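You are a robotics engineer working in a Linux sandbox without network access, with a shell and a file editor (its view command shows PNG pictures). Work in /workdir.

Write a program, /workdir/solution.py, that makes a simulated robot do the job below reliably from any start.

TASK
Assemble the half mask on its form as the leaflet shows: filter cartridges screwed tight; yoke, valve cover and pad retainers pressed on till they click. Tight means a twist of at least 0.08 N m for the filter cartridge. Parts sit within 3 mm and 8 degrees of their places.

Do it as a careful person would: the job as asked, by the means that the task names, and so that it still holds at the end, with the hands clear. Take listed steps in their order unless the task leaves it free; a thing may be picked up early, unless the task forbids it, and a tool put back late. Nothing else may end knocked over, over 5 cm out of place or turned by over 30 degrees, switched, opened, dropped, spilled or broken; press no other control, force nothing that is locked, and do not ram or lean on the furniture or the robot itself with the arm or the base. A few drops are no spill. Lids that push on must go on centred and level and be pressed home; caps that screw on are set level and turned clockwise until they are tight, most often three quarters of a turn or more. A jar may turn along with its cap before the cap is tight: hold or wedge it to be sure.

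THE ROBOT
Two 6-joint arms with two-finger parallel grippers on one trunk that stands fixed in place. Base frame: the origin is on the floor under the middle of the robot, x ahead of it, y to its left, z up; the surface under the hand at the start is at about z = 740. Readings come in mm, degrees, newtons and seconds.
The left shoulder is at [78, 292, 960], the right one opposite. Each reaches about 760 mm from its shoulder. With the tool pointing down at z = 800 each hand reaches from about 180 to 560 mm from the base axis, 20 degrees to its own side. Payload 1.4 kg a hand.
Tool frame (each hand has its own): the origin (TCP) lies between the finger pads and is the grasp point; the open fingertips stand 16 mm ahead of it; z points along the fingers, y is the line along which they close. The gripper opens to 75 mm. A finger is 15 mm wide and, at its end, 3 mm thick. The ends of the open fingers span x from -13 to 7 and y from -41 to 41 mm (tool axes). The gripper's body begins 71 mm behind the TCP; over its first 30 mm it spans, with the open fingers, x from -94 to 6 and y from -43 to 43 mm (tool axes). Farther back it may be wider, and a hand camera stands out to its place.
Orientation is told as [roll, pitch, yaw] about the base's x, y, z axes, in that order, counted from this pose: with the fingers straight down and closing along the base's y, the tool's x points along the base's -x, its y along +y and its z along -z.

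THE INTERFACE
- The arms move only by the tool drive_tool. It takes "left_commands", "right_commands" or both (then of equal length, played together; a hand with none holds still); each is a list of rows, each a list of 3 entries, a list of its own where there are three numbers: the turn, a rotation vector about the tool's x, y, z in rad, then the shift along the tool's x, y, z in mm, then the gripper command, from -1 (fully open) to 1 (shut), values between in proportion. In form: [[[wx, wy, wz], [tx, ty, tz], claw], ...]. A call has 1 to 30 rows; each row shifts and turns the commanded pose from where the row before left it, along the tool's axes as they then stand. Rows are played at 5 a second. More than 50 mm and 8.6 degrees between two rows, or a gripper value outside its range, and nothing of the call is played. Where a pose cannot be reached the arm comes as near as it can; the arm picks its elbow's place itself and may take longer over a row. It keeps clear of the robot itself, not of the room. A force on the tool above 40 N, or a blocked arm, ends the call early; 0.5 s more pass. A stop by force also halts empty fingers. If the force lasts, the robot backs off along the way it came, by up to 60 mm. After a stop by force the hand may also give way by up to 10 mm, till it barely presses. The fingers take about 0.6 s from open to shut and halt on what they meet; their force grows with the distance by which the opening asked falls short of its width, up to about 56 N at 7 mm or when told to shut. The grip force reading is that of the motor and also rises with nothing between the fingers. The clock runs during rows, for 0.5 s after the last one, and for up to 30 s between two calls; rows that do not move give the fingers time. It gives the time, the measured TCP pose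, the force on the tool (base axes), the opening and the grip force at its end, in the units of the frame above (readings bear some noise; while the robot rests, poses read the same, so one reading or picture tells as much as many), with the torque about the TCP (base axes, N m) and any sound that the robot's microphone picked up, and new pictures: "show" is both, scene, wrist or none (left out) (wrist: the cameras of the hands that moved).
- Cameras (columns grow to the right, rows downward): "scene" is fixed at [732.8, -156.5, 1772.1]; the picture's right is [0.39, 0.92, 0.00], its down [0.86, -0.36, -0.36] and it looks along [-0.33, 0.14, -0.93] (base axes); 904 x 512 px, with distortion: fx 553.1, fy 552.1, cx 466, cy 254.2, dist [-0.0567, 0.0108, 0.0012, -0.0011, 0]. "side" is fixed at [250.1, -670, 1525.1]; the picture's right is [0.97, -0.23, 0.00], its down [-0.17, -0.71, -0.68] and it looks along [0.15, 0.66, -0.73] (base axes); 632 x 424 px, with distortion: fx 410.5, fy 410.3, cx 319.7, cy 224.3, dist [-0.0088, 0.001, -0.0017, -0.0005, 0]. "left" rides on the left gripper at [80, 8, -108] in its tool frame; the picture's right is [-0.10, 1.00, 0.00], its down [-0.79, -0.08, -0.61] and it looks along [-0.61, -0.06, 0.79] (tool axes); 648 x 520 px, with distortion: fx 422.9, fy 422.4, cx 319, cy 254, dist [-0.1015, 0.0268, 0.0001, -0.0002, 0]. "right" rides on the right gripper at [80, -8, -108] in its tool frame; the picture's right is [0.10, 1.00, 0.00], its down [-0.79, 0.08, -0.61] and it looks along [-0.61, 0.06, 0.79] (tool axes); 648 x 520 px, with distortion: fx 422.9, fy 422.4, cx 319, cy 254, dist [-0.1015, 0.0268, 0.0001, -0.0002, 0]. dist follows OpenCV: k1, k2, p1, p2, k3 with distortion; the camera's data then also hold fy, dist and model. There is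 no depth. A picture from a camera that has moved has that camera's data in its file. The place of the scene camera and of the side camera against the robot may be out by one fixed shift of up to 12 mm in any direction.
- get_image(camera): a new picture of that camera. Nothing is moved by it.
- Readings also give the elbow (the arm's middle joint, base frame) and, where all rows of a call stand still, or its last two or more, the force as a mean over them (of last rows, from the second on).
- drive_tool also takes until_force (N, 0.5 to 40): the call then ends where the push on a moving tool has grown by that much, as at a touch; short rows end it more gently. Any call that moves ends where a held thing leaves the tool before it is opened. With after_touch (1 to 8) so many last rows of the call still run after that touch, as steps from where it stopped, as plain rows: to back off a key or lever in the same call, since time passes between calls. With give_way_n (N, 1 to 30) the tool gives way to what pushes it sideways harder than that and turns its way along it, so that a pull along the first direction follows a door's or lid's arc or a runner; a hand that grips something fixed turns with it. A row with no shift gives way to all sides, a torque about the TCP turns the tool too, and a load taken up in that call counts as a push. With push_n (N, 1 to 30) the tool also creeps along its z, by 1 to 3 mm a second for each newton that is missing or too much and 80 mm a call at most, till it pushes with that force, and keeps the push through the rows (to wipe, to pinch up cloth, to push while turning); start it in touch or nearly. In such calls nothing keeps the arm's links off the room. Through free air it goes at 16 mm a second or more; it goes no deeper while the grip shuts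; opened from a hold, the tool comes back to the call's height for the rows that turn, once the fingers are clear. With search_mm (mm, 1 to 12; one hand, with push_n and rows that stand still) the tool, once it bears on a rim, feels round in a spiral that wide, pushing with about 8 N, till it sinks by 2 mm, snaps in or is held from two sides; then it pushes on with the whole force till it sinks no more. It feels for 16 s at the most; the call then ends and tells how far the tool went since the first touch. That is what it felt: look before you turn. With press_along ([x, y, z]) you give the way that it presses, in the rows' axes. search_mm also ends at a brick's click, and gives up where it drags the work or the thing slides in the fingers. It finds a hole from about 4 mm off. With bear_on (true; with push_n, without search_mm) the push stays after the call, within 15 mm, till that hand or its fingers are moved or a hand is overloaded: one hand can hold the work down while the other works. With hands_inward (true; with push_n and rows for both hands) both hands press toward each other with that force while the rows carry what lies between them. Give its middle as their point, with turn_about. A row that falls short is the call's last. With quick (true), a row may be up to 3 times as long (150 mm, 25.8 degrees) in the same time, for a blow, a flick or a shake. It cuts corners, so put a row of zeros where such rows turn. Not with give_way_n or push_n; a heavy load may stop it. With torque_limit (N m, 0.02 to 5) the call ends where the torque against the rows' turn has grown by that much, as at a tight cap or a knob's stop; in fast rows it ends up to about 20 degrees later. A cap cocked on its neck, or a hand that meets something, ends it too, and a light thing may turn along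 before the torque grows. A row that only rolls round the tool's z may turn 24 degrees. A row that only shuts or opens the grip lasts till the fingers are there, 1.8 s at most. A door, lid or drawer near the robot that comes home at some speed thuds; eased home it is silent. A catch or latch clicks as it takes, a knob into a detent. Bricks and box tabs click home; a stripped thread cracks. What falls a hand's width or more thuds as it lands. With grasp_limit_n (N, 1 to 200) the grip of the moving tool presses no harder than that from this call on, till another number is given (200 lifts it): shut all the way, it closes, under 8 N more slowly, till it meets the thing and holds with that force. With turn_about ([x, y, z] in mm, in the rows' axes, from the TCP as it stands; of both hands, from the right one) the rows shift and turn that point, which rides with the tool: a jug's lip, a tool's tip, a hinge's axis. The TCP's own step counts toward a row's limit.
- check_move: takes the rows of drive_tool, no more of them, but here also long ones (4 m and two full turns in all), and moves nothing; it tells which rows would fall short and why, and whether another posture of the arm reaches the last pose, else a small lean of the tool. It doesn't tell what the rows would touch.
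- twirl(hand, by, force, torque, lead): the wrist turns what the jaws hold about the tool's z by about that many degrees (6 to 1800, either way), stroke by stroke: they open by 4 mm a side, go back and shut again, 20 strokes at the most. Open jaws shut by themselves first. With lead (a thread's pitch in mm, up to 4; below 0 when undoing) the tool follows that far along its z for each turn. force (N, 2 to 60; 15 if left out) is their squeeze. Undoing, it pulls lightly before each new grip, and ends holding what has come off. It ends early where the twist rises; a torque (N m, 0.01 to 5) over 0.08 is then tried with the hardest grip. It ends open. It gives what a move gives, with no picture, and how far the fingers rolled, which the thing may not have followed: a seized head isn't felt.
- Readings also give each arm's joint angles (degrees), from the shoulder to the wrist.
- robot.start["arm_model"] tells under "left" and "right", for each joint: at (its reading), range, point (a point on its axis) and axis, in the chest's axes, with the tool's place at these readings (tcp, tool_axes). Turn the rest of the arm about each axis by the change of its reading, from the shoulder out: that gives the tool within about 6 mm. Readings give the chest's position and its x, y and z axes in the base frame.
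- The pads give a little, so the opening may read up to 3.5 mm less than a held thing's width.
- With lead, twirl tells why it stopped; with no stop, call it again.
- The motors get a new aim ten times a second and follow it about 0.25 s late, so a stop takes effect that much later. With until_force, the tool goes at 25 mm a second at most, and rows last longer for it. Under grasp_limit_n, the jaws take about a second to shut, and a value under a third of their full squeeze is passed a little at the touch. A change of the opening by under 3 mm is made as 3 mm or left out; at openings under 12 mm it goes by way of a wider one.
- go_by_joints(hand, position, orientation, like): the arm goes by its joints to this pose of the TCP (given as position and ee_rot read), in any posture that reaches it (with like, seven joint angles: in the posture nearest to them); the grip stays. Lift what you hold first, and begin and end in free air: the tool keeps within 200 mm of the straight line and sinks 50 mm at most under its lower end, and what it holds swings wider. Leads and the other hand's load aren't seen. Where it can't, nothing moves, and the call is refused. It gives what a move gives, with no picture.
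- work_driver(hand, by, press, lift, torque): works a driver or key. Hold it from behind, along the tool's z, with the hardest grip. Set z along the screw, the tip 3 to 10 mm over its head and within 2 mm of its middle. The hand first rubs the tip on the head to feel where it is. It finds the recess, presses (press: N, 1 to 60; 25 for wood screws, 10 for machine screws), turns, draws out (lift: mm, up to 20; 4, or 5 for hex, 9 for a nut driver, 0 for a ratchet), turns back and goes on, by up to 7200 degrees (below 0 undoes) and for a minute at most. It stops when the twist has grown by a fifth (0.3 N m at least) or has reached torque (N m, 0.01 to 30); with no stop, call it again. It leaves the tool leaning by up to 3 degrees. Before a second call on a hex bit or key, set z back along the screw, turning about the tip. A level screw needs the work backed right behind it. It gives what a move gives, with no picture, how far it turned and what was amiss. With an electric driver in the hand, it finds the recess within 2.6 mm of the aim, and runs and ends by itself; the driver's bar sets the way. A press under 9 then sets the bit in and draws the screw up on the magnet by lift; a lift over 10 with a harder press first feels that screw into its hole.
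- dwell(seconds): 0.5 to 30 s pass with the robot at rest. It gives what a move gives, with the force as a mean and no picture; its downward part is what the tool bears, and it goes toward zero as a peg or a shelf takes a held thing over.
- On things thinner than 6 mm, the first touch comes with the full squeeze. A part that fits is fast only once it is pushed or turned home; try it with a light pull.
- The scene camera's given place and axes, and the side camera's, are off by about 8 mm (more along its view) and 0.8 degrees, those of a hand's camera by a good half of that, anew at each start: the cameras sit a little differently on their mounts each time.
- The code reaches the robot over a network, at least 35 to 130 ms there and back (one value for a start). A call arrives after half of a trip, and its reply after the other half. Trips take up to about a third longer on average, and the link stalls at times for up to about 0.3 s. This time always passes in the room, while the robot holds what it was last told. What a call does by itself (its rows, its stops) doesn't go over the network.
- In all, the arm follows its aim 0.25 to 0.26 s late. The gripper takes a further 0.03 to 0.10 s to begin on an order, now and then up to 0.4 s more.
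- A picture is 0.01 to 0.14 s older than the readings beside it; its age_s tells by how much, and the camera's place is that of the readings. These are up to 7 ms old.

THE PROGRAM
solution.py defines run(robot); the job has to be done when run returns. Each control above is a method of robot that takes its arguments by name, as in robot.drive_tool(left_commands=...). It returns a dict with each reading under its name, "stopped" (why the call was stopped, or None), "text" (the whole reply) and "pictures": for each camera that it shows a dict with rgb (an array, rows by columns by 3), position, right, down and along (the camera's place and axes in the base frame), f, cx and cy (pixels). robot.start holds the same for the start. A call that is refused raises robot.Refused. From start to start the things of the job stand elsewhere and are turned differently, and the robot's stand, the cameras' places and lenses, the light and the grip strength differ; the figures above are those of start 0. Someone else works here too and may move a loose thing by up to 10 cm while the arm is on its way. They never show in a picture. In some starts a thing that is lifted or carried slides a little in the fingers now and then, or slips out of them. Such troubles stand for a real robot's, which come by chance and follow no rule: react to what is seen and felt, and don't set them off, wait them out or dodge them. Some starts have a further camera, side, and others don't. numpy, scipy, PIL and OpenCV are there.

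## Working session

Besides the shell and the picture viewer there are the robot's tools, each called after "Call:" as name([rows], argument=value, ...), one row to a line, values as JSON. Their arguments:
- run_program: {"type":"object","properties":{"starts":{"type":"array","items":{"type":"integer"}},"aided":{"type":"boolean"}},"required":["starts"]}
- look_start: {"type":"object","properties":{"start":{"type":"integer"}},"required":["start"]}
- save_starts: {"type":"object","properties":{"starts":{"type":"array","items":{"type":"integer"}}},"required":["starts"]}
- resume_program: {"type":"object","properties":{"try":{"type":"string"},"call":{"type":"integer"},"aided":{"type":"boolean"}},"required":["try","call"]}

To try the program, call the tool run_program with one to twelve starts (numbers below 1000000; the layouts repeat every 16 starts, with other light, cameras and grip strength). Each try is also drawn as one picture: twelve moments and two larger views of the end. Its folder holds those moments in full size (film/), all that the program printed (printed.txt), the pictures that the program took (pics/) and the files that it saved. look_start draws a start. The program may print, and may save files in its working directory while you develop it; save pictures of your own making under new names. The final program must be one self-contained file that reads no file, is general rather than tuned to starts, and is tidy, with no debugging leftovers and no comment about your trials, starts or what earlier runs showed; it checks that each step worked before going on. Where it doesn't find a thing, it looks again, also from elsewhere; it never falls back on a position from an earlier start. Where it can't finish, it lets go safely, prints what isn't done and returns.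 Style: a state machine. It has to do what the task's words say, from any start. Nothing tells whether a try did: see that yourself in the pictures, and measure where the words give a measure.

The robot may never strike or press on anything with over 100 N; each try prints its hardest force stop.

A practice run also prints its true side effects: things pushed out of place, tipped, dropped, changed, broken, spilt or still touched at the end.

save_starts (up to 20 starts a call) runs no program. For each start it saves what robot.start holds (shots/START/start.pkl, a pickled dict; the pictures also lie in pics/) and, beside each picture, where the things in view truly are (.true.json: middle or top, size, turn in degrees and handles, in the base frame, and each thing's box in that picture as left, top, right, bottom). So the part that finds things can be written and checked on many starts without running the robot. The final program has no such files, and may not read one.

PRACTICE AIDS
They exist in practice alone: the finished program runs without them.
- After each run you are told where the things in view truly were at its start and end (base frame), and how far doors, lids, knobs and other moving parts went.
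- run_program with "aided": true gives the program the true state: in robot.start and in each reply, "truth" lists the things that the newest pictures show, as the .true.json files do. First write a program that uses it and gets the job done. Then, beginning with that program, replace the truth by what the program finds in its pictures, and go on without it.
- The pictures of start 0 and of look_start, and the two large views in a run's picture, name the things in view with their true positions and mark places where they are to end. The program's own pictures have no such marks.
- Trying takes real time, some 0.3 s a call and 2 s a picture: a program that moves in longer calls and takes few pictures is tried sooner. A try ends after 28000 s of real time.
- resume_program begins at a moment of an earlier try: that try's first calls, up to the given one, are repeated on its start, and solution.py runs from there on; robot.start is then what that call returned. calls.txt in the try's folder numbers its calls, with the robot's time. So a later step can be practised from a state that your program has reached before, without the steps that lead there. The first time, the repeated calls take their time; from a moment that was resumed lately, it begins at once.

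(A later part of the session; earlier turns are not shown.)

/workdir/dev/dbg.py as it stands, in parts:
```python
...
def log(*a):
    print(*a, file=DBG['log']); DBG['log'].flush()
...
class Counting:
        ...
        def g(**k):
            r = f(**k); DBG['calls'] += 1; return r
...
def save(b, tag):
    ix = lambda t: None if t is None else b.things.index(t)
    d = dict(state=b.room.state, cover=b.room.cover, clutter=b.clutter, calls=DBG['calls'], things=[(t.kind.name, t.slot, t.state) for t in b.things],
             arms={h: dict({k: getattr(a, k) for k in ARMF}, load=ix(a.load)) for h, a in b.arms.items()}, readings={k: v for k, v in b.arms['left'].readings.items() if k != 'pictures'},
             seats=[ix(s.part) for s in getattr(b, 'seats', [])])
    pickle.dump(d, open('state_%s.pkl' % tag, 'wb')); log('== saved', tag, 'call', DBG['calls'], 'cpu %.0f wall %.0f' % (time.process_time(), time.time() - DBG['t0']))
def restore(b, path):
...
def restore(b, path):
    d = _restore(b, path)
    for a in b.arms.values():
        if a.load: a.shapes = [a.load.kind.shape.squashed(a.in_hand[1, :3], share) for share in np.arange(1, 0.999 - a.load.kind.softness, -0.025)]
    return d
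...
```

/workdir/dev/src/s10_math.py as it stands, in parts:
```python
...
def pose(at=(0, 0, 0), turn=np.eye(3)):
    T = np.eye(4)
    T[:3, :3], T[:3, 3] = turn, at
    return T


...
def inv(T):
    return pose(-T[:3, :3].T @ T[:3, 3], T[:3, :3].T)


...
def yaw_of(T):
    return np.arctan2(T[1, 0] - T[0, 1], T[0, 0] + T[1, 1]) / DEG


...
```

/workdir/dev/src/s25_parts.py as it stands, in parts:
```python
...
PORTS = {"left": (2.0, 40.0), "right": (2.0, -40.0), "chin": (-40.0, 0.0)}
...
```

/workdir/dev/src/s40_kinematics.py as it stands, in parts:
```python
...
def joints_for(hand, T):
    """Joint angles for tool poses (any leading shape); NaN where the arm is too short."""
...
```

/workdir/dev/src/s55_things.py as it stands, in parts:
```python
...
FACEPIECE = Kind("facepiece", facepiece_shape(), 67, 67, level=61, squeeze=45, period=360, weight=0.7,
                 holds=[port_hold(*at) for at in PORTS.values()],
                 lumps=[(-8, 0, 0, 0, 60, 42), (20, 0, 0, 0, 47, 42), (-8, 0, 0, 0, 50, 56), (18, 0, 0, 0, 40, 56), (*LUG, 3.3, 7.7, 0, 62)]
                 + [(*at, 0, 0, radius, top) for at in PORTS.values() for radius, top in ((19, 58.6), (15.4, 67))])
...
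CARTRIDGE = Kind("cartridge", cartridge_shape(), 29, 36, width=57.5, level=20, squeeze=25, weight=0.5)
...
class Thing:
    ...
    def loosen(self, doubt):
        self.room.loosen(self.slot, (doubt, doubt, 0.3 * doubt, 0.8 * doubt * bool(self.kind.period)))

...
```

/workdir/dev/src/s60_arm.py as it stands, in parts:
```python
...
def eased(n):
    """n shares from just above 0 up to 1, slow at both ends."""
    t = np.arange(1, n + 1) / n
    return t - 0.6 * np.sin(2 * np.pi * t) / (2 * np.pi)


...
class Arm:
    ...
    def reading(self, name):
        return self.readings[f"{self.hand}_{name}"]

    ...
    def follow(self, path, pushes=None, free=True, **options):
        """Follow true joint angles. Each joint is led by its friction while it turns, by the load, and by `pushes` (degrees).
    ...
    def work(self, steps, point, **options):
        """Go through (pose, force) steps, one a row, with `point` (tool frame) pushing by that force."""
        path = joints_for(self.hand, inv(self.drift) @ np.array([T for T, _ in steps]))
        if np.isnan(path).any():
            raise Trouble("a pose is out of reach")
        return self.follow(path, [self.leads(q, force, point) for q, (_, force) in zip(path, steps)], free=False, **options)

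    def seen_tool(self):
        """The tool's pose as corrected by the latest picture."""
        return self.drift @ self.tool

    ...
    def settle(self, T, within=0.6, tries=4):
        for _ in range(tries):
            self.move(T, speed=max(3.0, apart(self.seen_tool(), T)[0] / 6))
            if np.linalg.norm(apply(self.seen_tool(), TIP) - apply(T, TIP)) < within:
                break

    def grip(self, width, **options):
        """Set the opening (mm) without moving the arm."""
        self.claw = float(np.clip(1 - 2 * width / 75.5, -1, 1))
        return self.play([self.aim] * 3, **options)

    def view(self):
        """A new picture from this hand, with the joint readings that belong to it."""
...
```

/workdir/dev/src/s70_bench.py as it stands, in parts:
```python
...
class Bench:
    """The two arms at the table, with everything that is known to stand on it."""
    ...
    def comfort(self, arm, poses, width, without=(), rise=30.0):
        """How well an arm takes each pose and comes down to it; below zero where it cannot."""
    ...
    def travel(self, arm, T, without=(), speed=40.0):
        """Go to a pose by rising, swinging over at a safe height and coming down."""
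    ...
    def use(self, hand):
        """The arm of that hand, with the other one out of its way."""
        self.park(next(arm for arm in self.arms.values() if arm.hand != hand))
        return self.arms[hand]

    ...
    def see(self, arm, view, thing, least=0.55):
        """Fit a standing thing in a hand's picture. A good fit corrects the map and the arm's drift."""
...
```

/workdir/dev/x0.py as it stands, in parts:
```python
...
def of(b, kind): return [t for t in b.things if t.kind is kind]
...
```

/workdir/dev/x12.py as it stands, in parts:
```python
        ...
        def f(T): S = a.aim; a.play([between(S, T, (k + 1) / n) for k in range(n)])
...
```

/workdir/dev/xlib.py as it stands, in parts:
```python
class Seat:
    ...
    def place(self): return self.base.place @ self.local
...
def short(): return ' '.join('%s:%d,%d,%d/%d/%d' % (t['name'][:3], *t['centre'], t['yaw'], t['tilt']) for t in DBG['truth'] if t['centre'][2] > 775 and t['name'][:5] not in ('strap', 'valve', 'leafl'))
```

```bash
cd /workdir/dev; cat dbg.py x0.py xlib.py x11.py x12.py vv.py tr.py build.sh
```

```text
# ---- debugging hooks (development only)
import pickle, time
np.set_printoptions(suppress=True, precision=2, linewidth=200)
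DBG = dict(n=0, view=None, im=None, log=open('log.txt', 'w'), t0=time.time(), keep=True, mot=[], calls=0)
def log(*a):
    print(*a, file=DBG['log']); DBG['log'].flush()
def _flush():
    if DBG['im'] is not None: cv2.imwrite('v%03d.jpg' % (DBG['n'] - 1), DBG['im'][::-1, ::-1, ::-1], [1, 88])
_view = Arm.view
def view_(self):
    raw = {}
    get = self.robot.get_image
    class R:
        def get_image(s, **k):
            raw.update(get(**k)); return raw
    robot, self.robot = self.robot, R()
    try: v = _view(self)
    finally: self.robot = robot
    DBG['truth'] = raw.get('truth')
    v.n = DBG['n']; DBG['n'] += 1; DBG['view'] = v
    DBG['im'] = cv2.resize((255 * (v.rgb / 255).clip(0, 1) ** .7).astype(np.uint8), None, fx=2, fy=2, interpolation=cv2.INTER_CUBIC); _flush()
    if DBG['keep']: pickle.dump(dict(data=raw['pictures'][self.hand], eye=self.eye, width=self.width, hand=self.hand, truth=raw.get('truth'), in_hand=self.in_hand, load=self.load and self.load.kind.name, tool=self.seen_tool()), open('v%03d.pkl' % v.n, 'wb'))
    return v
Arm.view = view_
_fit = Fit.__init__
def fit_(self, picture, shape, *a, **k):
    _fit(self, picture, shape, *a, **k)
    if picture is DBG['view'] and self.count:
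        for q, h in zip(self.outline.pixels, self.hits):
            cv2.circle(DBG['im'], tuple(np.rint((q * 2 + .5) * 4).astype(int)), 4, (0, 255, 0) if h > .5 else (255, 0, 0), -1, cv2.LINE_AA, 2)
        _flush()
    DBG['fit'] = self
Fit.__init__ = fit_
def fs(r=None): f = r or DBG['fit']; return 'score %.2f n %d surprise %.1f sd %s' % (f.score, f.count, getattr(f, 'surprise', 0), np.sqrt(np.diag(f.covariance))[3:])
_see = Bench.see
def see_(self, arm, view, thing, *a, **k):
    r = _see(self, arm, view, thing, *a, **k)
    log('  v%03d see' % view.n, thing.kind.name, 'OK' if r else 'FAIL', fs(), 'at', thing.place[:3, 3], '%.1f' % yaw_of(thing.place), 'drift', arm.seen_tool()[:3, 3] - arm.tool[:3, 3]); return r
Bench.see = see_
_sl = Bench.see_load
def sl_(self, arm, view, *a, **k):
    old = arm.in_hand.copy(); r = _sl(self, arm, view, *a, **k)
    log('  v%03d load' % view.n, arm.load.kind.name, 'OK' if r else 'FAIL', fs(r), 'moved', arm.in_hand[:3, 3] - old[:3, 3], rotvec(arm.in_hand @ inv(old)) / DEG, 'w %.1f' % arm.width); return r
Bench.see_load = sl_
_call = Arm.call
def call_(self, control, **a):
    r = _call(self, control, **a)
    DBG['mot'].append((self.hand, self.aim.copy(), self.read, self.reading('force'), self.reading('wrist_torque'), self.reading('joint angles'), self.width, self.reading('finger_force'), r['stopped']))
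    pickle.dump(DBG['mot'], open('mot.pkl', 'wb'))
    if r['stopped']: log('  t=%.0f STOPPED' % r['t'], r['stopped'])
    extra = {k: v for k, v in r.items() if k not in ('pictures', 'text', 'truth', 't', 'stopped', 'stops so far') and not k.startswith(('left_', 'right_', 'chest', 'left joints', 'right joints'))}
    if extra: log('  t=%.0f reply' % r['t'], extra)
    return r
Arm.call = call_
def truth(name, near=None):
    T = [t for t in DBG.get('truth') or [] if name in t['name']]
    if near is not None: T = sorted(T, key=lambda t: np.linalg.norm(np.array(t['centre'][:2]) - near[:2]))[:1]
    return [(t['centre'], t['yaw'], t['tilt'], t['foot_top_z']) for t in T]

class Counting:
    def __init__(self, robot): self.r = robot; self.start = robot.start; self.Refused = robot.Refused
    def __getattr__(self, name):
        f = getattr(self.r, name)
        def g(**k):
            r = f(**k); DBG['calls'] += 1; return r
        return g
ARMF = ('aim', 'aim_doubt', 'claw', 'eye', 'eye_doubt', 'drift', 'in_hand', 'gripped')
def save(b, tag):
    ix = lambda t: None if t is None else b.things.index(t)
    d = dict(state=b.room.state, cover=b.room.cover, clutter=b.clutter, calls=DBG['calls'], things=[(t.kind.name, t.slot, t.state) for t in b.things],
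             arms={h: dict({k: getattr(a, k) for k in ARMF}, load=ix(a.load)) for h, a in b.arms.items()}, readings={k: v for k, v in b.arms['left'].readings.items() if k != 'pictures'},
             seats=[ix(s.part) for s in getattr(b, 'seats', [])])
    pickle.dump(d, open('state_%s.pkl' % tag, 'wb')); log('== saved', tag, 'call', DBG['calls'], 'cpu %.0f wall %.0f' % (time.process_time(), time.time() - DBG['t0']))
def restore(b, path):
    d = pickle.load(open(path, 'rb')); kinds = {k.name: k for k in globals().values() if isinstance(k, Kind)}
    b.things = [Thing(kinds[n], b.room, np.eye(4), 1) for n, _, _ in d['things']]
    for t, (_, slot, state) in zip(b.things, d['things']): t.slot, t.state = slot, state
    b.room.state, b.room.cover, b.clutter, DBG['calls'] = d['state'], d['cover'], d['clutter'], d['calls']
    b.arms['left'].readings.update(d['readings'])
    for h, a in b.arms.items():
        for k in ARMF: setattr(a, k, d['arms'][h].get(k, getattr(a, k)))
        a.load = None if d['arms'][h]['load'] is None else b.things[d['arms'][h]['load']]
    return d
_restore = restore
def restore(b, path):
    d = _restore(b, path)
    for a in b.arms.values():
        if a.load: a.shapes = [a.load.kind.shape.squashed(a.in_hand[1, :3], share) for share in np.arange(1, 0.999 - a.load.kind.softness, -0.025)]
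    return d
_trim = Arm.trim
def trim_(self, q):
    old = self.aim.copy(); miss = difference(self.read, chain(self.hand, q)[0]); _trim(self, q)
    log('  v    trim', self.hand[0], 'miss', miss[3:], miss[:3] / DEG, 'by', (self.aim - old)[:3, 3])
Arm.trim = trim_

FORMS = {0:(554,-22),1:(532,-112),2:(546,-124),3:(550,-127),4:(535,-17),5:(554,180),6:(554,-118),7:(549,-170),8:(539,1),9:(533,-123),10:(562,-86),11:(579,-159),12:(529,-10),13:(559,-76),14:(554,80),15:(552,-23)}
FACES = [(0, 589, 153), (1, 506, 289), (2, 633, 300), (3, 572, 56), (4, 514, 200), (5, 326, 177), (6, 584, 98), (7, 614, 17), (8, 717, 336), (9, 576, 127), (10, 548, 155), (11, 697, 179), (12, 552, 253), (13, 603, 138), (14, 381, 169), (15, 318, -46)]
NAMES = {'mask facepiece': FACEPIECE, 'strap yoke': YOKE, 'outlet valve': OUTLET, 'inlet valve': INLET, 'valve cover': COVER, 'filter cartridge': CARTRIDGE, 'dust pad': PAD, 'pad retainer': RETAINER}
def aided_bench(robot, cls=None):
    b = (cls or Bench)(robot)
    for t in robot.start['truth']:
        if t['name'] not in NAMES: continue
        k = NAMES[t['name']]
        if any(np.linalg.norm(o.place[:2, 3] - t['centre'][:2]) < 3 for o in b.things): continue
        b.things.append(Thing(k, b.room, upright((*t['centre'][:2], 740), t['yaw'] + 90 * (k is FACEPIECE)), 6))
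    f = [t for t in b.things if t.kind is FACEPIECE][0].place
    s = min(FACES, key=lambda a: np.hypot(a[1] - f[0, 3], a[2] - f[1, 3]))[0]
    b.things.append(Thing(FORM, b.room, upright((*FORMS[s], 740)), 15))
    b.clutter += [(700 + 12 * i + 100, 30, 0, 100, 400, 0, 740 + 21.6 * (i + 1)) for i in range(12)]
    return b
def of(b, kind): return [t for t in b.things if t.kind is kind]
def survey(b):
    form = of(b, FORM)[0]
    for h in ('right', 'left'):
        a = b.use(h); c = form.place[:3, 3]; out = unit((c - waist(h)) * (1, 1, 0)); az = np.arctan2(out[1], out[0]) / DEG
        for daz, tilt, back, z in ((0, 10, 110, 130), (-30, 0, 150, 150), (30, 20, 120, 115)):
            R = leaning(az + daz, tilt); T = pose(c - rot(Z * daz * DEG) @ out * back + Z * z, R)
            if slack(joints_for(h, T)) < 3: continue
            b.travel(a, T); v = a.view()
            for t in sorted(b.things, key=lambda t: -t.kind.radius):
                if v.shows(apply(inv(v.pose), t.place[:3, 3])[None])[0]: b.see(a, v, t)
        log(h, 'eye', a.eye[:3, 3], 'offsets', b.room.state[:13], np.sqrt(np.diag(b.room.cover))[:13])
class Seat:
    def __init__(self, kind, base, at, mouth, rest=0.0, fixing=None, span=0.0, yaw=0.0):
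        self.kind, self.base, self.local, self.mouth, self.rest, self.fixing, self.span = kind, base, upright(at, yaw), mouth, rest, fixing, span
        self.part = None
    @property
    def place(self): return self.base.place @ self.local
def sight(b, a, seat):
    v = a.view(); b.see(a, v, seat.base); b.see_load(a, v)
    E = inv(seat.place) @ a.seen_tool() @ a.in_hand
    log('   rel', E[:3, 3], 'lean %.1f' % lean_of(E), truth(TN[seat.kind], a.tool[:3, 3]), a.reading('force'))
    return E
TN = {v: k for k, v in NAMES.items()}
def carry(b, seat, part):
    p = plan_carry(b, part, part.place, seat.place, seat.base); log('plan', part.kind.name, p.score, p.arm.hand, part.kind.tilts[p.grip], p.turn)
    a = b.use(p.arm.hand); b.pick(a, part, p.grip); seat.part = part
    stance = upright((0, 0, 0), p.turn)
    def at(h, aside=(0, 0)): return seat.place @ pose((*aside, h)) @ stance @ inv(a.in_hand)
    b.travel(a, at(seat.mouth + 20))
    for k in range(5):
        E = sight(b, a, seat)
        for n in range(5):
            a.creep(at(seat.mouth + 6), a.in_hand[:3, 3]); E = sight(b, a, seat)
            if np.hypot(*E[:2, 3]) < .6 and E[2, 3] > seat.mouth + 1: break
        a.creep(at(seat.rest - 2), a.in_hand[:3, 3], free=False); E = sight(b, a, seat)
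        if E[2, 3] < min(seat.mouth - 2.2, seat.rest + 2.5) and lean_of(E) < 5: break
        a.move(at(seat.mouth + 10), speed=4)
    return a
def release(b, a, seat):
    a.grip(min(75, a.width + 12)); a.load = None; seat.part.stands(raised(seat.place, seat.rest), 1, 2, 'mounted')
    a.move(raised(a.seen_tool(), 25), speed=4); inspect(b, a, seat)
def inspect(b, a, seat):
    v = a.view(); f = b.see(a, v, seat.base); g = b.see(a, v, seat.part)
    log('INSPECT', seat.kind.name, f and g and (inv(seat.local) @ inv(f.T) @ g.T)[:3, 3], truth(TN[seat.kind], seat.place[:3, 3]), truth('face'))
def pushpose(b, point):
    best = []
    for a in b.arms.values():
        off = b.room.state[Map.OFFSETS[a.hand]]; out = point - waist(a.hand); az = np.arctan2(out[1], out[0]) / DEG
        for tilt in np.arange(3, 50, 1.0):
            R = leaning(az, tilt); T = pose(point - R @ TIP, R)
            if min(slack(joints_for(a.hand, T) - off) - 8, slack(joints_for(a.hand, raised(T, 20)) - off) - 2) > 0:
                best.append((tilt, a.hand, R)); break
    return min(best, key=lambda x: x[0])
def press(b, seat):
    top = lambda: apply(seat.part.place, (0, 0, seat.kind.height))
    tilt, hand, R = pushpose(b, top()); log('push tilt', tilt, hand)
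    a = b.use(hand); a.grip(seat.span)
    at = lambda h: pose(top() + Z * h - R @ TIP, R)
    b.travel(a, at(15)); inspect(b, a, seat); a.creep(at(5), TIP); inspect(b, a, seat); a.creep(at(-1), TIP, free=False)
    T = at(-1); f0 = 0; a.heard = ''
    for f in (4, 7, 10, 13, 16, 19, 22, 25, 28):
        stop = a.work([(T, -Z * g) for g in np.linspace(f0, f, 4)[1:]], TIP); f0 = f
        log('PRESS', f, a.reading('force'), joints_for(hand, a.aim) - joints_for(hand, a.read), a.heard)
        if stop or a.heard: break
    if not stop: a.work([(T, -Z * g) for g in np.linspace(f0, 0, 8)[1:]], TIP)
    a.move(at(25)); seat.part.loosen(2); inspect(b, a, seat)
def valves(): return [(t['centre'], t['yaw'], t['tilt']) for t in DBG['truth'] if 'let valve' in t['name'] or 'face' in t['name']]
Arm.creep = lambda self, T, point, **k: self.move(T, speed=3, **k)
def short(): return ' '.join('%s:%d,%d,%d/%d/%d' % (t['name'][:3], *t['centre'], t['yaw'], t['tilt']) for t in DBG['truth'] if t['centre'][2] > 775 and t['name'][:5] not in ('strap', 'valve', 'leafl'))
def run(robot):
    robot = Counting(robot)
    b = Bench(robot); restore(b, '/workdir/runs/023_start0/state_hover.pkl')
    face = of(b, FACEPIECE)[0]; a = b.arms['right']; part = a.load
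    seat = Seat(CARTRIDGE, face, (*PORTS['right'], 58.6), 8.4, 5); seat.part = part
    yaw = yaw_of(inv(seat.place) @ a.seen_tool() @ a.in_hand); held = a.in_hand.copy()
    def at(h, aside=(0, 0), turn=0): return seat.place @ pose((*aside, h)) @ upright((0, 0, 0), yaw + turn) @ inv(a.in_hand)
    for mode, H, aside in eval(open('/workdir/dev/arg.txt').read()):
        if mode != 'drop': a.grip(0, grasp_limit_n=mode)
        a.move(at(H + 3, aside), speed=4); E = sight(b, a, seat)
        for n in range(9):
            a.move(at(H, aside), speed=3); E = sight(b, a, seat)
            if np.hypot(*(E[:2, 3] - aside)) < .5 and E[2, 3] < H + 1.5: break
        log('BEFORE', mode, n, E[:3, 3], short())
        if mode != 'drop':
            a.move(at(3, aside), speed=4, free=False); E = sight(b, a, seat); log('DOWN  ', E[:3, 3], '%.1f' % lean_of(E), a.reading('finger_force'), short())
        a.grip(a.width + 5); a.load = None; part.stands(raised(seat.place, 5), 1.5, 2, 'mounted'); v = a.view(); f = b.see(a, v, face); g = b.see(a, v, part); log('AFTER ', f and g and (inv(seat.local) @ inv(f.T) @ g.T)[:3, 3], short())
        if not g: break
        a.grip(70); part.state = 'held'; a.in_hand = held; a.move(at(5), speed=3); a.grip(0, grasp_limit_n=25); a.load = part; a.gripped = held
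        a.move(at(8, turn=14), speed=6, free=False); a.move(at(24, turn=14), speed=3); face.loosen(1); sight(b, a, seat); a.move(at(22)); sight(b, a, seat); log('UP    ', short())
def run(robot):
    robot = Counting(robot)
    b = Bench(robot); restore(b, '/workdir/runs/023_start0/state_hover.pkl'); a = b.arms['right']; h = 'right'
    C = a.read; out = unit((C[:3, 3] - waist(h)) * (1, 1, 0)); B = np.array([out, np.cross(Z, out), Z]); d = Arm.FRICTION
    A0 = a.aim.copy(); up = raised(A0, 8)
    def go(T):
        a.call('go_by_joints', hand=h, position=T[:3, 3].tolist(), orientation=Rotation.from_matrix(T[:3, :3] @ DOWN.T).as_euler('xyz', degrees=True).tolist()); a.aim = T
    def rows(n):
        def f(T): S = a.aim; a.play([between(S, T, (k + 1) / n) for k in range(n)])
        return f
    for name, f in (('joints', go), ('1 row', rows(1)), ('2 rows', rows(2)), ('6 rows', rows(6)), ('25 rows', rows(25))):
        lo, hi, q = [], [], []; t0 = time.time(); s0 = a.readings['t']
        for n in range(14):
            f(up); hi.append(B @ (a.read - up)[:3, 3]); f(A0); lo.append(B @ (a.read - A0)[:3, 3]); q.append(joints_for(h, a.read) - joints_for(h, A0))
        lo, hi = np.array(lo), np.array(hi)
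        log(name, 'lo', lo.mean(0), lo.std(0), 'hi', hi.mean(0), hi.std(0), 'step sd', (lo - hi).std(0), 'q', np.mean(q, 0), np.std(q, 0), 'wall %.1f sim %.1f' % ((time.time() - t0) / 28, (a.readings['t'] - s0) / 28))
        log(lo.T)
import sys,cv2,numpy as np,glob
from mont import mont
# vv.py run n1 n2 ... [crop x0,y0,x1,y1] [cols]
run=glob.glob('/workdir/runs/%s*'%sys.argv[1])[0]; a=sys.argv[2:]; crop=None; cols=2; sc=None
for x in list(a):
    if ',' in x: crop=list(map(int,x.split(','))); a.remove(x)
    elif x.startswith('c'): cols=int(x[1:]); a.remove(x)
    elif x.startswith('s'): sc=float(x[1:]); a.remove(x)
ims=[cv2.imread(run+'/v%03d.jpg'%int(n))[:,:,::-1] for n in a]
if crop: ims=[i[crop[1]:crop[3],crop[0]:crop[2]] for i in ims]
cols=min(cols,len(ims))
mont(ims,cols,'/tmp/v.png',sc or min(1.0,1400/cols/ims[0].shape[1]),a)
import pickle,glob,sys
for f in sorted(glob.glob('/workdir/runs/%s*/v*.pkl'%sys.argv[1]))[int(sys.argv[2]) if len(sys.argv)>2 else 0:]:
    d=pickle.load(open(f,'rb')); c=[x for x in d['truth'] if 'face' in x['name']]
    if c: print(f[-7:-4],' | '.join('%s %s y%d t%d'%(x['name'].split()[0][:3],[int(v) for v in x['centre']],x['yaw'],x['tilt']) for x in d['truth'] if abs(x['centre'][1]-c[0]['centre'][1])<60 and x['centre'][2]>775 and x['name'][:5] not in('strap','valve','leafl')))
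#!/bin/bash
# usage: build.sh extra.py ...   (concatenates src + extras)
cd /workdir/dev; cat src/s*.py "$@" > ../solution.py; python -c "import ast;ast.parse(open('/workdir/solution.py').read())"
```

View /workdir/start0/pics/000_scene.png

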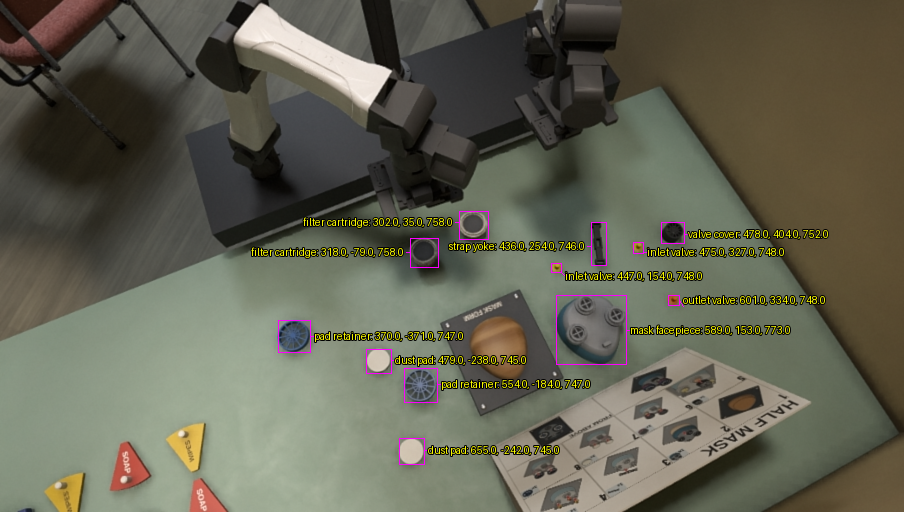

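```bash
cd /workdir; ls runs; ls runs/023_start0 | head -50; cat runs/023_start0/printed.txt | head -30; cat dev/x5.py dev/x7.py dev/x8.py dev/x9.py
```

```text
002_start1
003_start0
004_start0
005_start0
006_start0
007_start0
008_start14
008_start15
008_start5
008_start7
009_start0
010_start1
011_start0
012_start0
013_start0
014_start0
015_start0
016_start0
017_start0
018_start0
019_start0
020_start0
021_start0
022_start0
023_start0
024_start0
025_start0
026_start0
027_start0
028_start0
029_start0
030_start0
calls.txt
film
film.png
log.txt
mot.pkl
pics
printed.txt
solution.py
state_end.pkl
state_hover.pkl
v000.jpg
v000.pkl
v001.jpg
v001.pkl
v002.jpg
v002.pkl
v003.jpg
v003.pkl
v004.jpg
v004.pkl
v005.jpg
v005.pkl
v006.jpg
v006.pkl
v007.jpg
v007.pkl
v008.jpg
v008.pkl
v009.jpg
v009.pkl
v010.jpg
v010.pkl
v011.jpg
v011.pkl
v012.jpg
v012.pkl
v013.jpg
v013.pkl
v014.jpg
v014.pkl
v015.jpg
v015.pkl
def look(b, a, base, goal):
    v = a.view(); b.see(a, v, base)
    if a.load: b.see_load(a, v)
    return inv(goal()) @ a.seen_tool() @ a.in_hand
def reach(b, a, T):
    off = b.room.state[Map.OFFSETS[a.hand]]
    for lean in sorted(np.arange(-25, 26, 1.0), key=abs):
        P = T @ pose(turn=rot(X * lean * DEG))
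        if min(slack(joints_for(a.hand, raised(P, h) @ inv(a.in_hand)) - off) - m for h, m in ((0, 8), (25, 3))) > 0: return lean
    raise Trouble('reach')
def run(robot):
    robot = Counting(robot)
    b = Bench(robot); restore(b, '/workdir/runs/013_start0/state_face.pkl')
    face, yoke = of(b, FACEPIECE)[0], of(b, YOKE)[0]
    seat = lambda turn=0: face.place @ upright((*LUG, 55), 90 + turn)
    p = plan_carry(b, yoke, yoke.place, seat(), face, np.arange(-20, 21, 4)); log('plan', p.score, p.arm.hand, YOKE.tilts[p.grip], YOKE.costs[p.grip], p.turn)
    a = b.use(p.arm.hand); b.pick(a, yoke, p.grip); log(truth('yoke'))
    goal = lambda: seat(p.turn)
    lean = reach(b, a, goal()); log('lean', lean)
    def at(h, off=np.zeros(3)): return raised(goal(), h) @ pose(off, rot(X * lean * DEG)) @ inv(a.in_hand)
    def rel(E): return np.r_[E[:3, 3], rotvec(E) / DEG]
    b.travel(a, at(25)); look(b, a, face, goal); save(b, 'over')
    rng = np.random.default_rng(2)
    for k in range(10):
        off = np.r_[rng.uniform(-1, 1, 2), 0] * (k > 2)
        a.move(at(15, off)); look(b, a, face, goal); a.move(at(10.5, off), speed=4); E0 = look(b, a, face, goal)
        a.move(at(0, off), speed=3); E1 = look(b, a, face, goal)
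        log('TRIAL', rel(E0), rel(E1), truth('yoke'))
        if k > 6 and E1[2, 3] < 5: break
    save(b, 'in')
    for f in (3, 6, 12, 20, 28):
        T = a.seen_tool(); a.work([(T, -Z * f)] * 4, a.in_hand[:3, 3]); E1 = look(b, a, face, goal)
        log('PRESS', f, rel(E1), truth('yoke'), a.reading('force'))
    a.work([(a.seen_tool(), -Z * f) for f in (20, 10, 4, 0, 0)], a.in_hand[:3, 3])
    a.grip(26); a.load = None; a.move(raised(a.seen_tool(), 15)); a.view(); log(truth('yoke'), truth('face'))
exec(open('/workdir/dev/x5.py').read().split('def run')[0])
def run(robot):
    robot = Counting(robot)
    b = Bench(robot); restore(b, '/workdir/runs/017_start0/state_over.pkl'); a = b.arms['left']; a.friction = b.arms['right'].friction = Arm(robot, a.readings, b.room, 'left').friction
    face, yoke = of(b, FACEPIECE)[0], of(b, YOKE)[0]
    goal = lambda: face.place @ upright((*LUG, 53), 90)
    lean = -16
    def at(h, off=np.array([-.3, -.4, 0])): return raised(goal(), h) @ pose(off, rot(X * lean * DEG)) @ inv(a.in_hand)
    def rel(E): return np.r_[E[:3, 3], rotvec(E) / DEG]
    look(b, a, face, goal)
    for k in range(12):
        for n in range(5):
            a.creep(at(15), a.in_hand[:3, 3]); E0 = look(b, a, face, goal); log('  hover', rel(E0)[:3])
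            if np.hypot(*(E0[:2, 3] - (-.3, -.4))) < .7: break
        a.creep(at(1), a.in_hand[:3, 3], relax=False); E1 = look(b, a, face, goal)
        log('TRIAL', rel(E0), rel(E1), truth('yoke'))
        if k > 6 and E1[2, 3] < 6.5: break
    a.grip(24); a.load = None; yoke.stands(goal(), 1, 2, 'mounted'); a.move(raised(a.seen_tool(), 25), speed=4); v = a.view(); b.see(a, v, face); b.see(a, v, yoke); log(truth('yoke'), inv(face.place) @ yoke.place)
    save(b, 'set')
    a = b.use('right'); a.grip(0, grasp_limit_n=20)
    for at_, az, tilt in (((400, -470, 0), -20, 8), ((560, -330, 0), 0, 22), ((560, -400, 0), -10, 40)):
        R = leaning(az, tilt); T = pose(np.array(at_) + Z * b.room.table - R @ TIP, R)
        b.travel(a, raised(T, 20))
        a.call('go_by_joints', hand='right', position=a.read[:3, 3].tolist(), orientation=a.reading('ee_rot')); a.aim = a.read
        a.move(raised(T, -3), speed=3); T = a.seen_tool(); f0 = 0
        for f in (6, 10, 14, 18, 22, 26, 30, 34):
            stop = a.work([(T, -Z * g) for g in np.linspace(f0, f, 5)[1:]], TIP); f0 = f
            log('PRESS', f, a.read[:3, 3], a.reading('force'), joints_for('right', a.aim) - joints_for('right', a.read), '%.0f mm %.0f deg' % apart(a.aim, a.read))
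            if stop: break
        else: a.work([(T, -Z * g) for g in np.linspace(f0, 0, 10)[1:]], TIP)
        a.move(raised(T, 30))
exec(open('/workdir/dev/x5.py').read().split('def run')[0])
def pushpose(b, point, azs):
    best = []
    for a in b.arms.values():
        off = b.room.state[Map.OFFSETS[a.hand]]
        for az in azs:
            for tilt in np.arange(3, 50, 1.0):
                R = leaning(az, tilt); T = pose(point - R @ TIP, R)
                if min(slack(joints_for(a.hand, T) - off) - 8, slack(joints_for(a.hand, raised(T, 20)) - off) - 2) > 0:
                    _, axes, pts = chain(a.hand, joints_for(a.hand, T)); lev = np.cross(axes, point - pts)[:, 2]
                    best.append((np.linalg.norm(lev[3:]), a.hand, az, tilt, T, lev)); break
    best.sort(key=lambda x: x[0]); [log(x[:4], x[5]) for x in best]
    return best[0]
def run(robot):
    robot = Counting(robot)
    b = Bench(robot); restore(b, '/workdir/runs/020_start0/state_set.pkl')
    face, yoke = of(b, FACEPIECE)[0], of(b, YOKE)[0]
    top = lambda: apply(face.place, (*LUG, 65.2))
    _, hand, az, tilt, T, _ = pushpose(b, top(), (-20, -10, 0, 10, 20))
    a = b.use(hand); a.grip(21); R = T[:3, :3]
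    at = lambda h: pose(top() + Z * h - R @ TIP, R)
    b.travel(a, at(15))
    def look():
        v = a.view(); b.see(a, v, face); yoke.stands(yoke.place, 1, 2, 'mounted'); b.see(a, v, yoke); log('yoke', (inv(face.place) @ yoke.place)[:3, 3], 'tip', apply(a.seen_tool(), TIP) - top(), truth('yoke'), truth('face'))
    look(); a.creep(at(5), TIP); look(); a.creep(at(-1), TIP, relax=False); look()
    T = at(-1); f0 = 0
    for f in (4, 8, 12, 16, 20, 24):
        stop = a.work([(T, -Z * g) for g in np.linspace(f0, f, 5)[1:]], TIP); f0 = f
        log('PRESS', f, a.reading('force'), joints_for(hand, a.aim) - joints_for(hand, a.read), a.reply['text'][-300:] if f == 4 else ''); look()
        if stop: break
    else: a.work([(T, -Z * g) for g in np.linspace(f0, 0, 10)[1:]], TIP)
    a.move(at(20)); look(); save(b, 'pressed')
class Seat:
    def __init__(self, kind, base, at, mouth, rest=0.0, fixing=None, span=0.0, yaw=0.0):
        self.kind, self.base, self.local, self.mouth, self.rest, self.fixing, self.span = kind, base, upright(at, yaw), mouth, rest, fixing, span
        self.part = None
    @property
    def place(self): return self.base.place @ self.local
def sight(b, a, seat):
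    v = a.view(); b.see(a, v, seat.base); b.see_load(a, v)
    E = inv(seat.place) @ a.seen_tool() @ a.in_hand
    log('   rel', E[:3, 3], 'lean %.1f' % lean_of(E), truth(TN[seat.kind], a.tool[:3, 3]), a.reading('force'))
    return E
TN = {v: k for k, v in NAMES.items()}
def carry(b, seat, part):
    p = plan_carry(b, part, part.place, seat.place, seat.base); log('plan', part.kind.name, p.score, p.arm.hand, part.kind.tilts[p.grip], p.turn)
    a = b.use(p.arm.hand); b.pick(a, part, p.grip); seat.part = part
    stance = upright((0, 0, 0), p.turn)
    def at(h, aside=(0, 0)): return seat.place @ pose((*aside, h)) @ stance @ inv(a.in_hand)
    b.travel(a, at(seat.mouth + 20))
    for k in range(5):
        E = sight(b, a, seat)
        for n in range(5):
            a.creep(at(seat.mouth + 6), a.in_hand[:3, 3]); E = sight(b, a, seat)
            if np.hypot(*E[:2, 3]) < .6 and E[2, 3] > seat.mouth + 1: break
        a.creep(at(seat.rest - 2), a.in_hand[:3, 3], free=False); E = sight(b, a, seat)
        if E[2, 3] < min(seat.mouth - 2.2, seat.rest + 2.5) and lean_of(E) < 5: break
        a.move(at(seat.mouth + 10), speed=4)
    return a
def release(b, a, seat):
    a.grip(min(75, a.width + 12)); a.load = None; seat.part.stands(raised(seat.place, seat.rest), 1, 2, 'mounted')
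    a.move(raised(a.seen_tool(), 25), speed=4); inspect(b, a, seat)
def inspect(b, a, seat):
    v = a.view(); f = b.see(a, v, seat.base); g = b.see(a, v, seat.part)
    log('INSPECT', seat.kind.name, f and g and (inv(seat.local) @ inv(f.T) @ g.T)[:3, 3], truth(TN[seat.kind], seat.place[:3, 3]), truth('face'))
def pushpose(b, point):
    best = []
    for a in b.arms.values():
        off = b.room.state[Map.OFFSETS[a.hand]]; out = point - waist(a.hand); az = np.arctan2(out[1], out[0]) / DEG
        for tilt in np.arange(3, 50, 1.0):
            R = leaning(az, tilt); T = pose(point - R @ TIP, R)
            if min(slack(joints_for(a.hand, T) - off) - 8, slack(joints_for(a.hand, raised(T, 20)) - off) - 2) > 0:
                best.append((tilt, a.hand, R)); break
    return min(best, key=lambda x: x[0])
def press(b, seat):
    top = lambda: apply(seat.part.place, (0, 0, seat.kind.height))
    tilt, hand, R = pushpose(b, top()); log('push tilt', tilt, hand)
    a = b.use(hand); a.grip(seat.span)
    at = lambda h: pose(top() + Z * h - R @ TIP, R)
    b.travel(a, at(15)); inspect(b, a, seat); a.creep(at(5), TIP); inspect(b, a, seat); a.creep(at(-1), TIP, free=False)
    T = at(-1); f0 = 0; a.heard = ''
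    for f in (4, 7, 10, 13, 16, 19, 22, 25, 28):
        stop = a.work([(T, -Z * g) for g in np.linspace(f0, f, 4)[1:]], TIP); f0 = f
        log('PRESS', f, a.reading('force'), joints_for(hand, a.aim) - joints_for(hand, a.read), a.heard)
        if stop or a.heard: break
    if not stop: a.work([(T, -Z * g) for g in np.linspace(f0, 0, 8)[1:]], TIP)
    a.move(at(25)); seat.part.loosen(2); inspect(b, a, seat)
def run(robot):
    robot = Counting(robot)
    b = Bench(robot); restore(b, '/workdir/runs/021_start0/state_pressed.pkl')
    a = b.arms['right']; a.move(raised(a.tool, 20)); 
    face = of(b, FACEPIECE)[0]
    for part, port in ((of(b, OUTLET)[0], 'chin'), (of(b, INLET)[0], 'left'), (of(b, INLET)[1], 'right')):
        seat = Seat(part.kind, face, (*PORTS[port], 62.8), 4.2)
        release(b, carry(b, seat, part), seat)
    save(b, 'valves')
    seat = Seat(COVER, face, (*PORTS['chin'], 58.6), 8.4, 1.2, span=10)
    release(b, carry(b, seat, of(b, COVER)[0]), seat); press(b, seat); save(b, 'cover')
    seat = Seat(CARTRIDGE, face, (*PORTS['right'], 58.6), 8.4, 3)
    a = carry(b, seat, of(b, CARTRIDGE)[1]); save(b, 'cart'); release(b, a, seat); save(b, 'rest')
```

```bash
cd /workdir/dev; cat > x13.py <<'E'
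def arcs(b, part, seat):
    P = pose(part.place[:3, 3]); AZ = np.arange(-120, 120, 2.0); out = []
    for a in b.arms.values():
        for tilt in np.arange(5, 50, 5.0):
            ok = b.comfort(a, np.array([P @ CARTRIDGE.grip(0, 0, az, tilt) for az in AZ]), 68, [part], rise=8) > 3
            lab, n = ndimage.label(ok)
            if n:
                k = np.argmax(np.bincount(lab)[1:]) + 1; az = AZ[lab == k]; out.append((az[-1] - az[0], a.hand, tilt, az[-1], az[0]))
    for o in out: log('arc', o)
    return out
def run(robot):
    robot = Counting(robot)
    b = Bench(robot); restore(b, '/workdir/runs/022_start0/state_rest.pkl')
    face = of(b, FACEPIECE)[0]; part = of(b, CARTRIDGE)[1]
    seat = Seat(CARTRIDGE, face, (*PORTS['right'], 58.6), 8.4, 5); seat.part = part
    span, hand, tilt, a0, a1 = max([o for o in arcs(b, part, seat) if o[2] <= 40 and o[1] == 'right'])
    a = b.use(hand); a.grip(68); log('chosen', span, hand, tilt, a0, a1)
    def at(az, h=0): return pose(part.place[:3, 3] + Z * h) @ CARTRIDGE.grip(0, 0, az, tilt)
    def look():
        v = a.view(); part.loosen(1); f = b.see(a, v, face, .45); g = b.see(a, v, part)
        log('LOOK', f and g and (inv(seat.local) @ inv(f.T) @ g.T)[:3, 3], short(), 'tool', (inv(part.place) @ a.seen_tool() @ inv(CARTRIDGE.grip(0, 0, a0, tilt)))[:3, 3])
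    b.travel(a, at(a0, 25)); look(); a.settle(at(a0, 8)); look(); a.settle(at(a0)); look(); save(b, 'stroke')
    point = inv(CARTRIDGE.grip(0, 0, 0, tilt))[:3, :] @ (0, 0, 28, 1)
    for k in range(9):
        a.grip(0, grasp_limit_n=12); log('grip', a.width, a.reading('finger_force'), a.reading('wrist_torque'))
        a.work([(at(a0), -Z * f) for f in (2, 4)], point); log('push', a.reading('force'), a.reading('wrist_torque'))
        stop = a.work([(at(az), -Z * 4) for az in a0 + (a1 - a0) * eased(16)], point, torque_limit=0.25)
        az = yaw_of(a.tool @ inv(CARTRIDGE.grip(0, 0, 0, tilt)))
        log('STROKE', k, stop, 'az %.1f' % az, a.reading('force'), a.reading('wrist_torque'), a.heard, joints_for(hand, a.aim) - joints_for(hand, a.read)); a.view(); log(short())
        if not stop: a.work([(at(az), -Z * f) for f in (2, 0)], point)
        a.grip(68); a.view(); log(short())
        a.follow(joints_for(hand, inv(a.drift) @ np.array([at(z) for z in az + (a0 - az) * eased(14)]))); look(); a.settle(at(a0), within=1, tries=2)
E
./build.sh dbg.py x0.py xlib.py x13.py
```

```text
(no output)
```

Call:
resume_program(try="022_start0", call=446, aided=true)

```text
start 0: the program crashed; ended at 750 s after 1 calls; force stops 0; side effects: none; picture: runs/031_start0/film.png
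truly, at the start (base frame, mm): mask facepiece middle [589.0, 153.0, 773.0], turned -89.0 degrees; inlet valve middle [447.0, 154.0, 748.0], turned 134.0 degrees; inlet valve middle [475.0, 327.0, 748.0], turned -105.0 degrees; outlet valve middle [601.0, 334.0, 748.0], turned -16.0 degrees; dust pad middle [479.0, -238.0, 745.0], turned -161.0 degrees; dust pad middle [655.0, -242.0, 745.0], turned -25.0 degrees; valve cover middle [478.0, 404.0, 752.0], turned -105.0 degrees; strap yoke middle [436.0, 254.0, 746.0], turned 157.0 degrees; filter cartridge middle [302.0, 35.0, 758.0], turned 129.0 degrees; pad retainer middle [370.0, -371.0, 747.0], turned -13.0 degrees; filter cartridge middle [318.0, -79.0, 758.0], turned 15.0 degrees; pad retainer middle [554.0, -184.0, 747.0], turned 179.0 degrees
truly, at the end (base frame, mm): mask facepiece middle [554.0, -20.0, 783.0], turned -90.0 degrees; inlet valve middle [549.0, 14.0, 822.0], turned 154.0 degrees; inlet valve middle [556.0, -60.0, 820.0], turned -135.0 degrees; outlet valve middle [514.0, -20.0, 820.0], turned -48.0 degrees; dust pad middle [479.0, -238.0, 745.0], turned -161.0 degrees; dust pad middle [655.0, -242.0, 745.0], turned -25.0 degrees; valve cover middle [514.0, -20.0, 821.0], turned -136.0 degrees; strap yoke middle [595.0, -20.0, 808.0], turned 91.0 degrees; filter cartridge middle [302.0, 35.0, 758.0], turned 129.0 degrees; pad retainer middle [370.0, -371.0, 747.0], turned -13.0 degrees; filter cartridge middle [556.0, -60.0, 832.0], turned -31.0 degrees; pad retainer middle [554.0, -184.0, 747.0], turned 179.0 degrees; leaflet middle [795.0, 97.0, 873.0], turned -88.0 degrees
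Traceback (most recent call last):
  File "solution.py", line 1357, in run
    b.travel(a, at(a0, 25)); look(); a.settle(at(a0, 8)); look(); a.settle(at(a0)); look(); save(b, 'stroke')
    ~~~~~~~~^^^^^^^^^^^^^^^
  File "solution.py", line 1024, in travel
    raise Trouble("no free way there")
<run_path>.Trouble: no free way there
```

```bash
cd /workdir; cat runs/031_start0/log.txt
```

```text
arc (np.float64(34.0), 'left', np.float64(35.0), np.float64(-20.0), np.float64(-54.0))
arc (np.float64(72.0), 'left', np.float64(40.0), np.float64(0.0), np.float64(-72.0))
arc (np.float64(90.0), 'left', np.float64(45.0), np.float64(8.0), np.float64(-82.0))
arc (np.float64(48.0), 'right', np.float64(20.0), np.float64(50.0), np.float64(2.0))
arc (np.float64(102.0), 'right', np.float64(25.0), np.float64(76.0), np.float64(-26.0))
arc (np.float64(122.0), 'right', np.float64(30.0), np.float64(86.0), np.float64(-36.0))
arc (np.float64(130.0), 'right', np.float64(35.0), np.float64(90.0), np.float64(-40.0))
arc (np.float64(138.0), 'right', np.float64(40.0), np.float64(94.0), np.float64(-44.0))
arc (np.float64(142.0), 'right', np.float64(45.0), np.float64(96.0), np.float64(-46.0))
chosen 138.0 right 40.0 94.0 -44.0
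```

```bash
cd /workdir/dev; sed -i 's/rise=8) > 3/rise=25) > 8/; s/o\[2\] <= 40/o[2] <= 30/' x13.py; ./build.sh dbg.py x0.py xlib.py x13.py
```

```text
(no output)
```

Call:
resume_program(try="022_start0", call=446, aided=true)

```text
start 0: the program ran to its end; ended at 955 s after 112 calls; force stops 0; side effects: none; picture: runs/032_start0/film.png
truly, at the start (base frame, mm): mask facepiece middle [589.0, 153.0, 773.0], turned -89.0 degrees; inlet valve middle [447.0, 154.0, 748.0], turned 134.0 degrees; inlet valve middle [475.0, 327.0, 748.0], turned -105.0 degrees; outlet valve middle [601.0, 334.0, 748.0], turned -16.0 degrees; dust pad middle [479.0, -238.0, 745.0], turned -161.0 degrees; dust pad middle [655.0, -242.0, 745.0], turned -25.0 degrees; valve cover middle [478.0, 404.0, 752.0], turned -105.0 degrees; strap yoke middle [436.0, 254.0, 746.0], turned 157.0 degrees; filter cartridge middle [302.0, 35.0, 758.0], turned 129.0 degrees; pad retainer middle [370.0, -371.0, 747.0], turned -13.0 degrees; filter cartridge middle [318.0, -79.0, 758.0], turned 15.0 degrees; pad retainer middle [554.0, -184.0, 747.0], turned 179.0 degrees
truly, at the end (base frame, mm): mask facepiece middle [554.0, -21.0, 783.0], turned -91.0 degrees; inlet valve middle [548.0, 10.0, 822.0], turned 142.0 degrees; outlet valve middle [515.0, -20.0, 820.0], turned -49.0 degrees; dust pad middle [479.0, -238.0, 745.0], turned -161.0 degrees; dust pad middle [655.0, -242.0, 745.0], turned -25.0 degrees; valve cover middle [514.0, -20.0, 821.0], turned -137.0 degrees; strap yoke middle [595.0, -21.0, 808.0], turned 90.0 degrees; filter cartridge middle [302.0, 35.0, 758.0], turned 129.0 degrees; pad retainer middle [370.0, -371.0, 747.0], turned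 -13.0 degrees; filter cartridge middle [556.0, -61.0, 826.0], turned 150.0 degrees; pad retainer middle [554.0, -184.0, 747.0], turned 179.0 degrees; leaflet middle [795.0, 97.0, 873.0], turned -88.0 degrees
```

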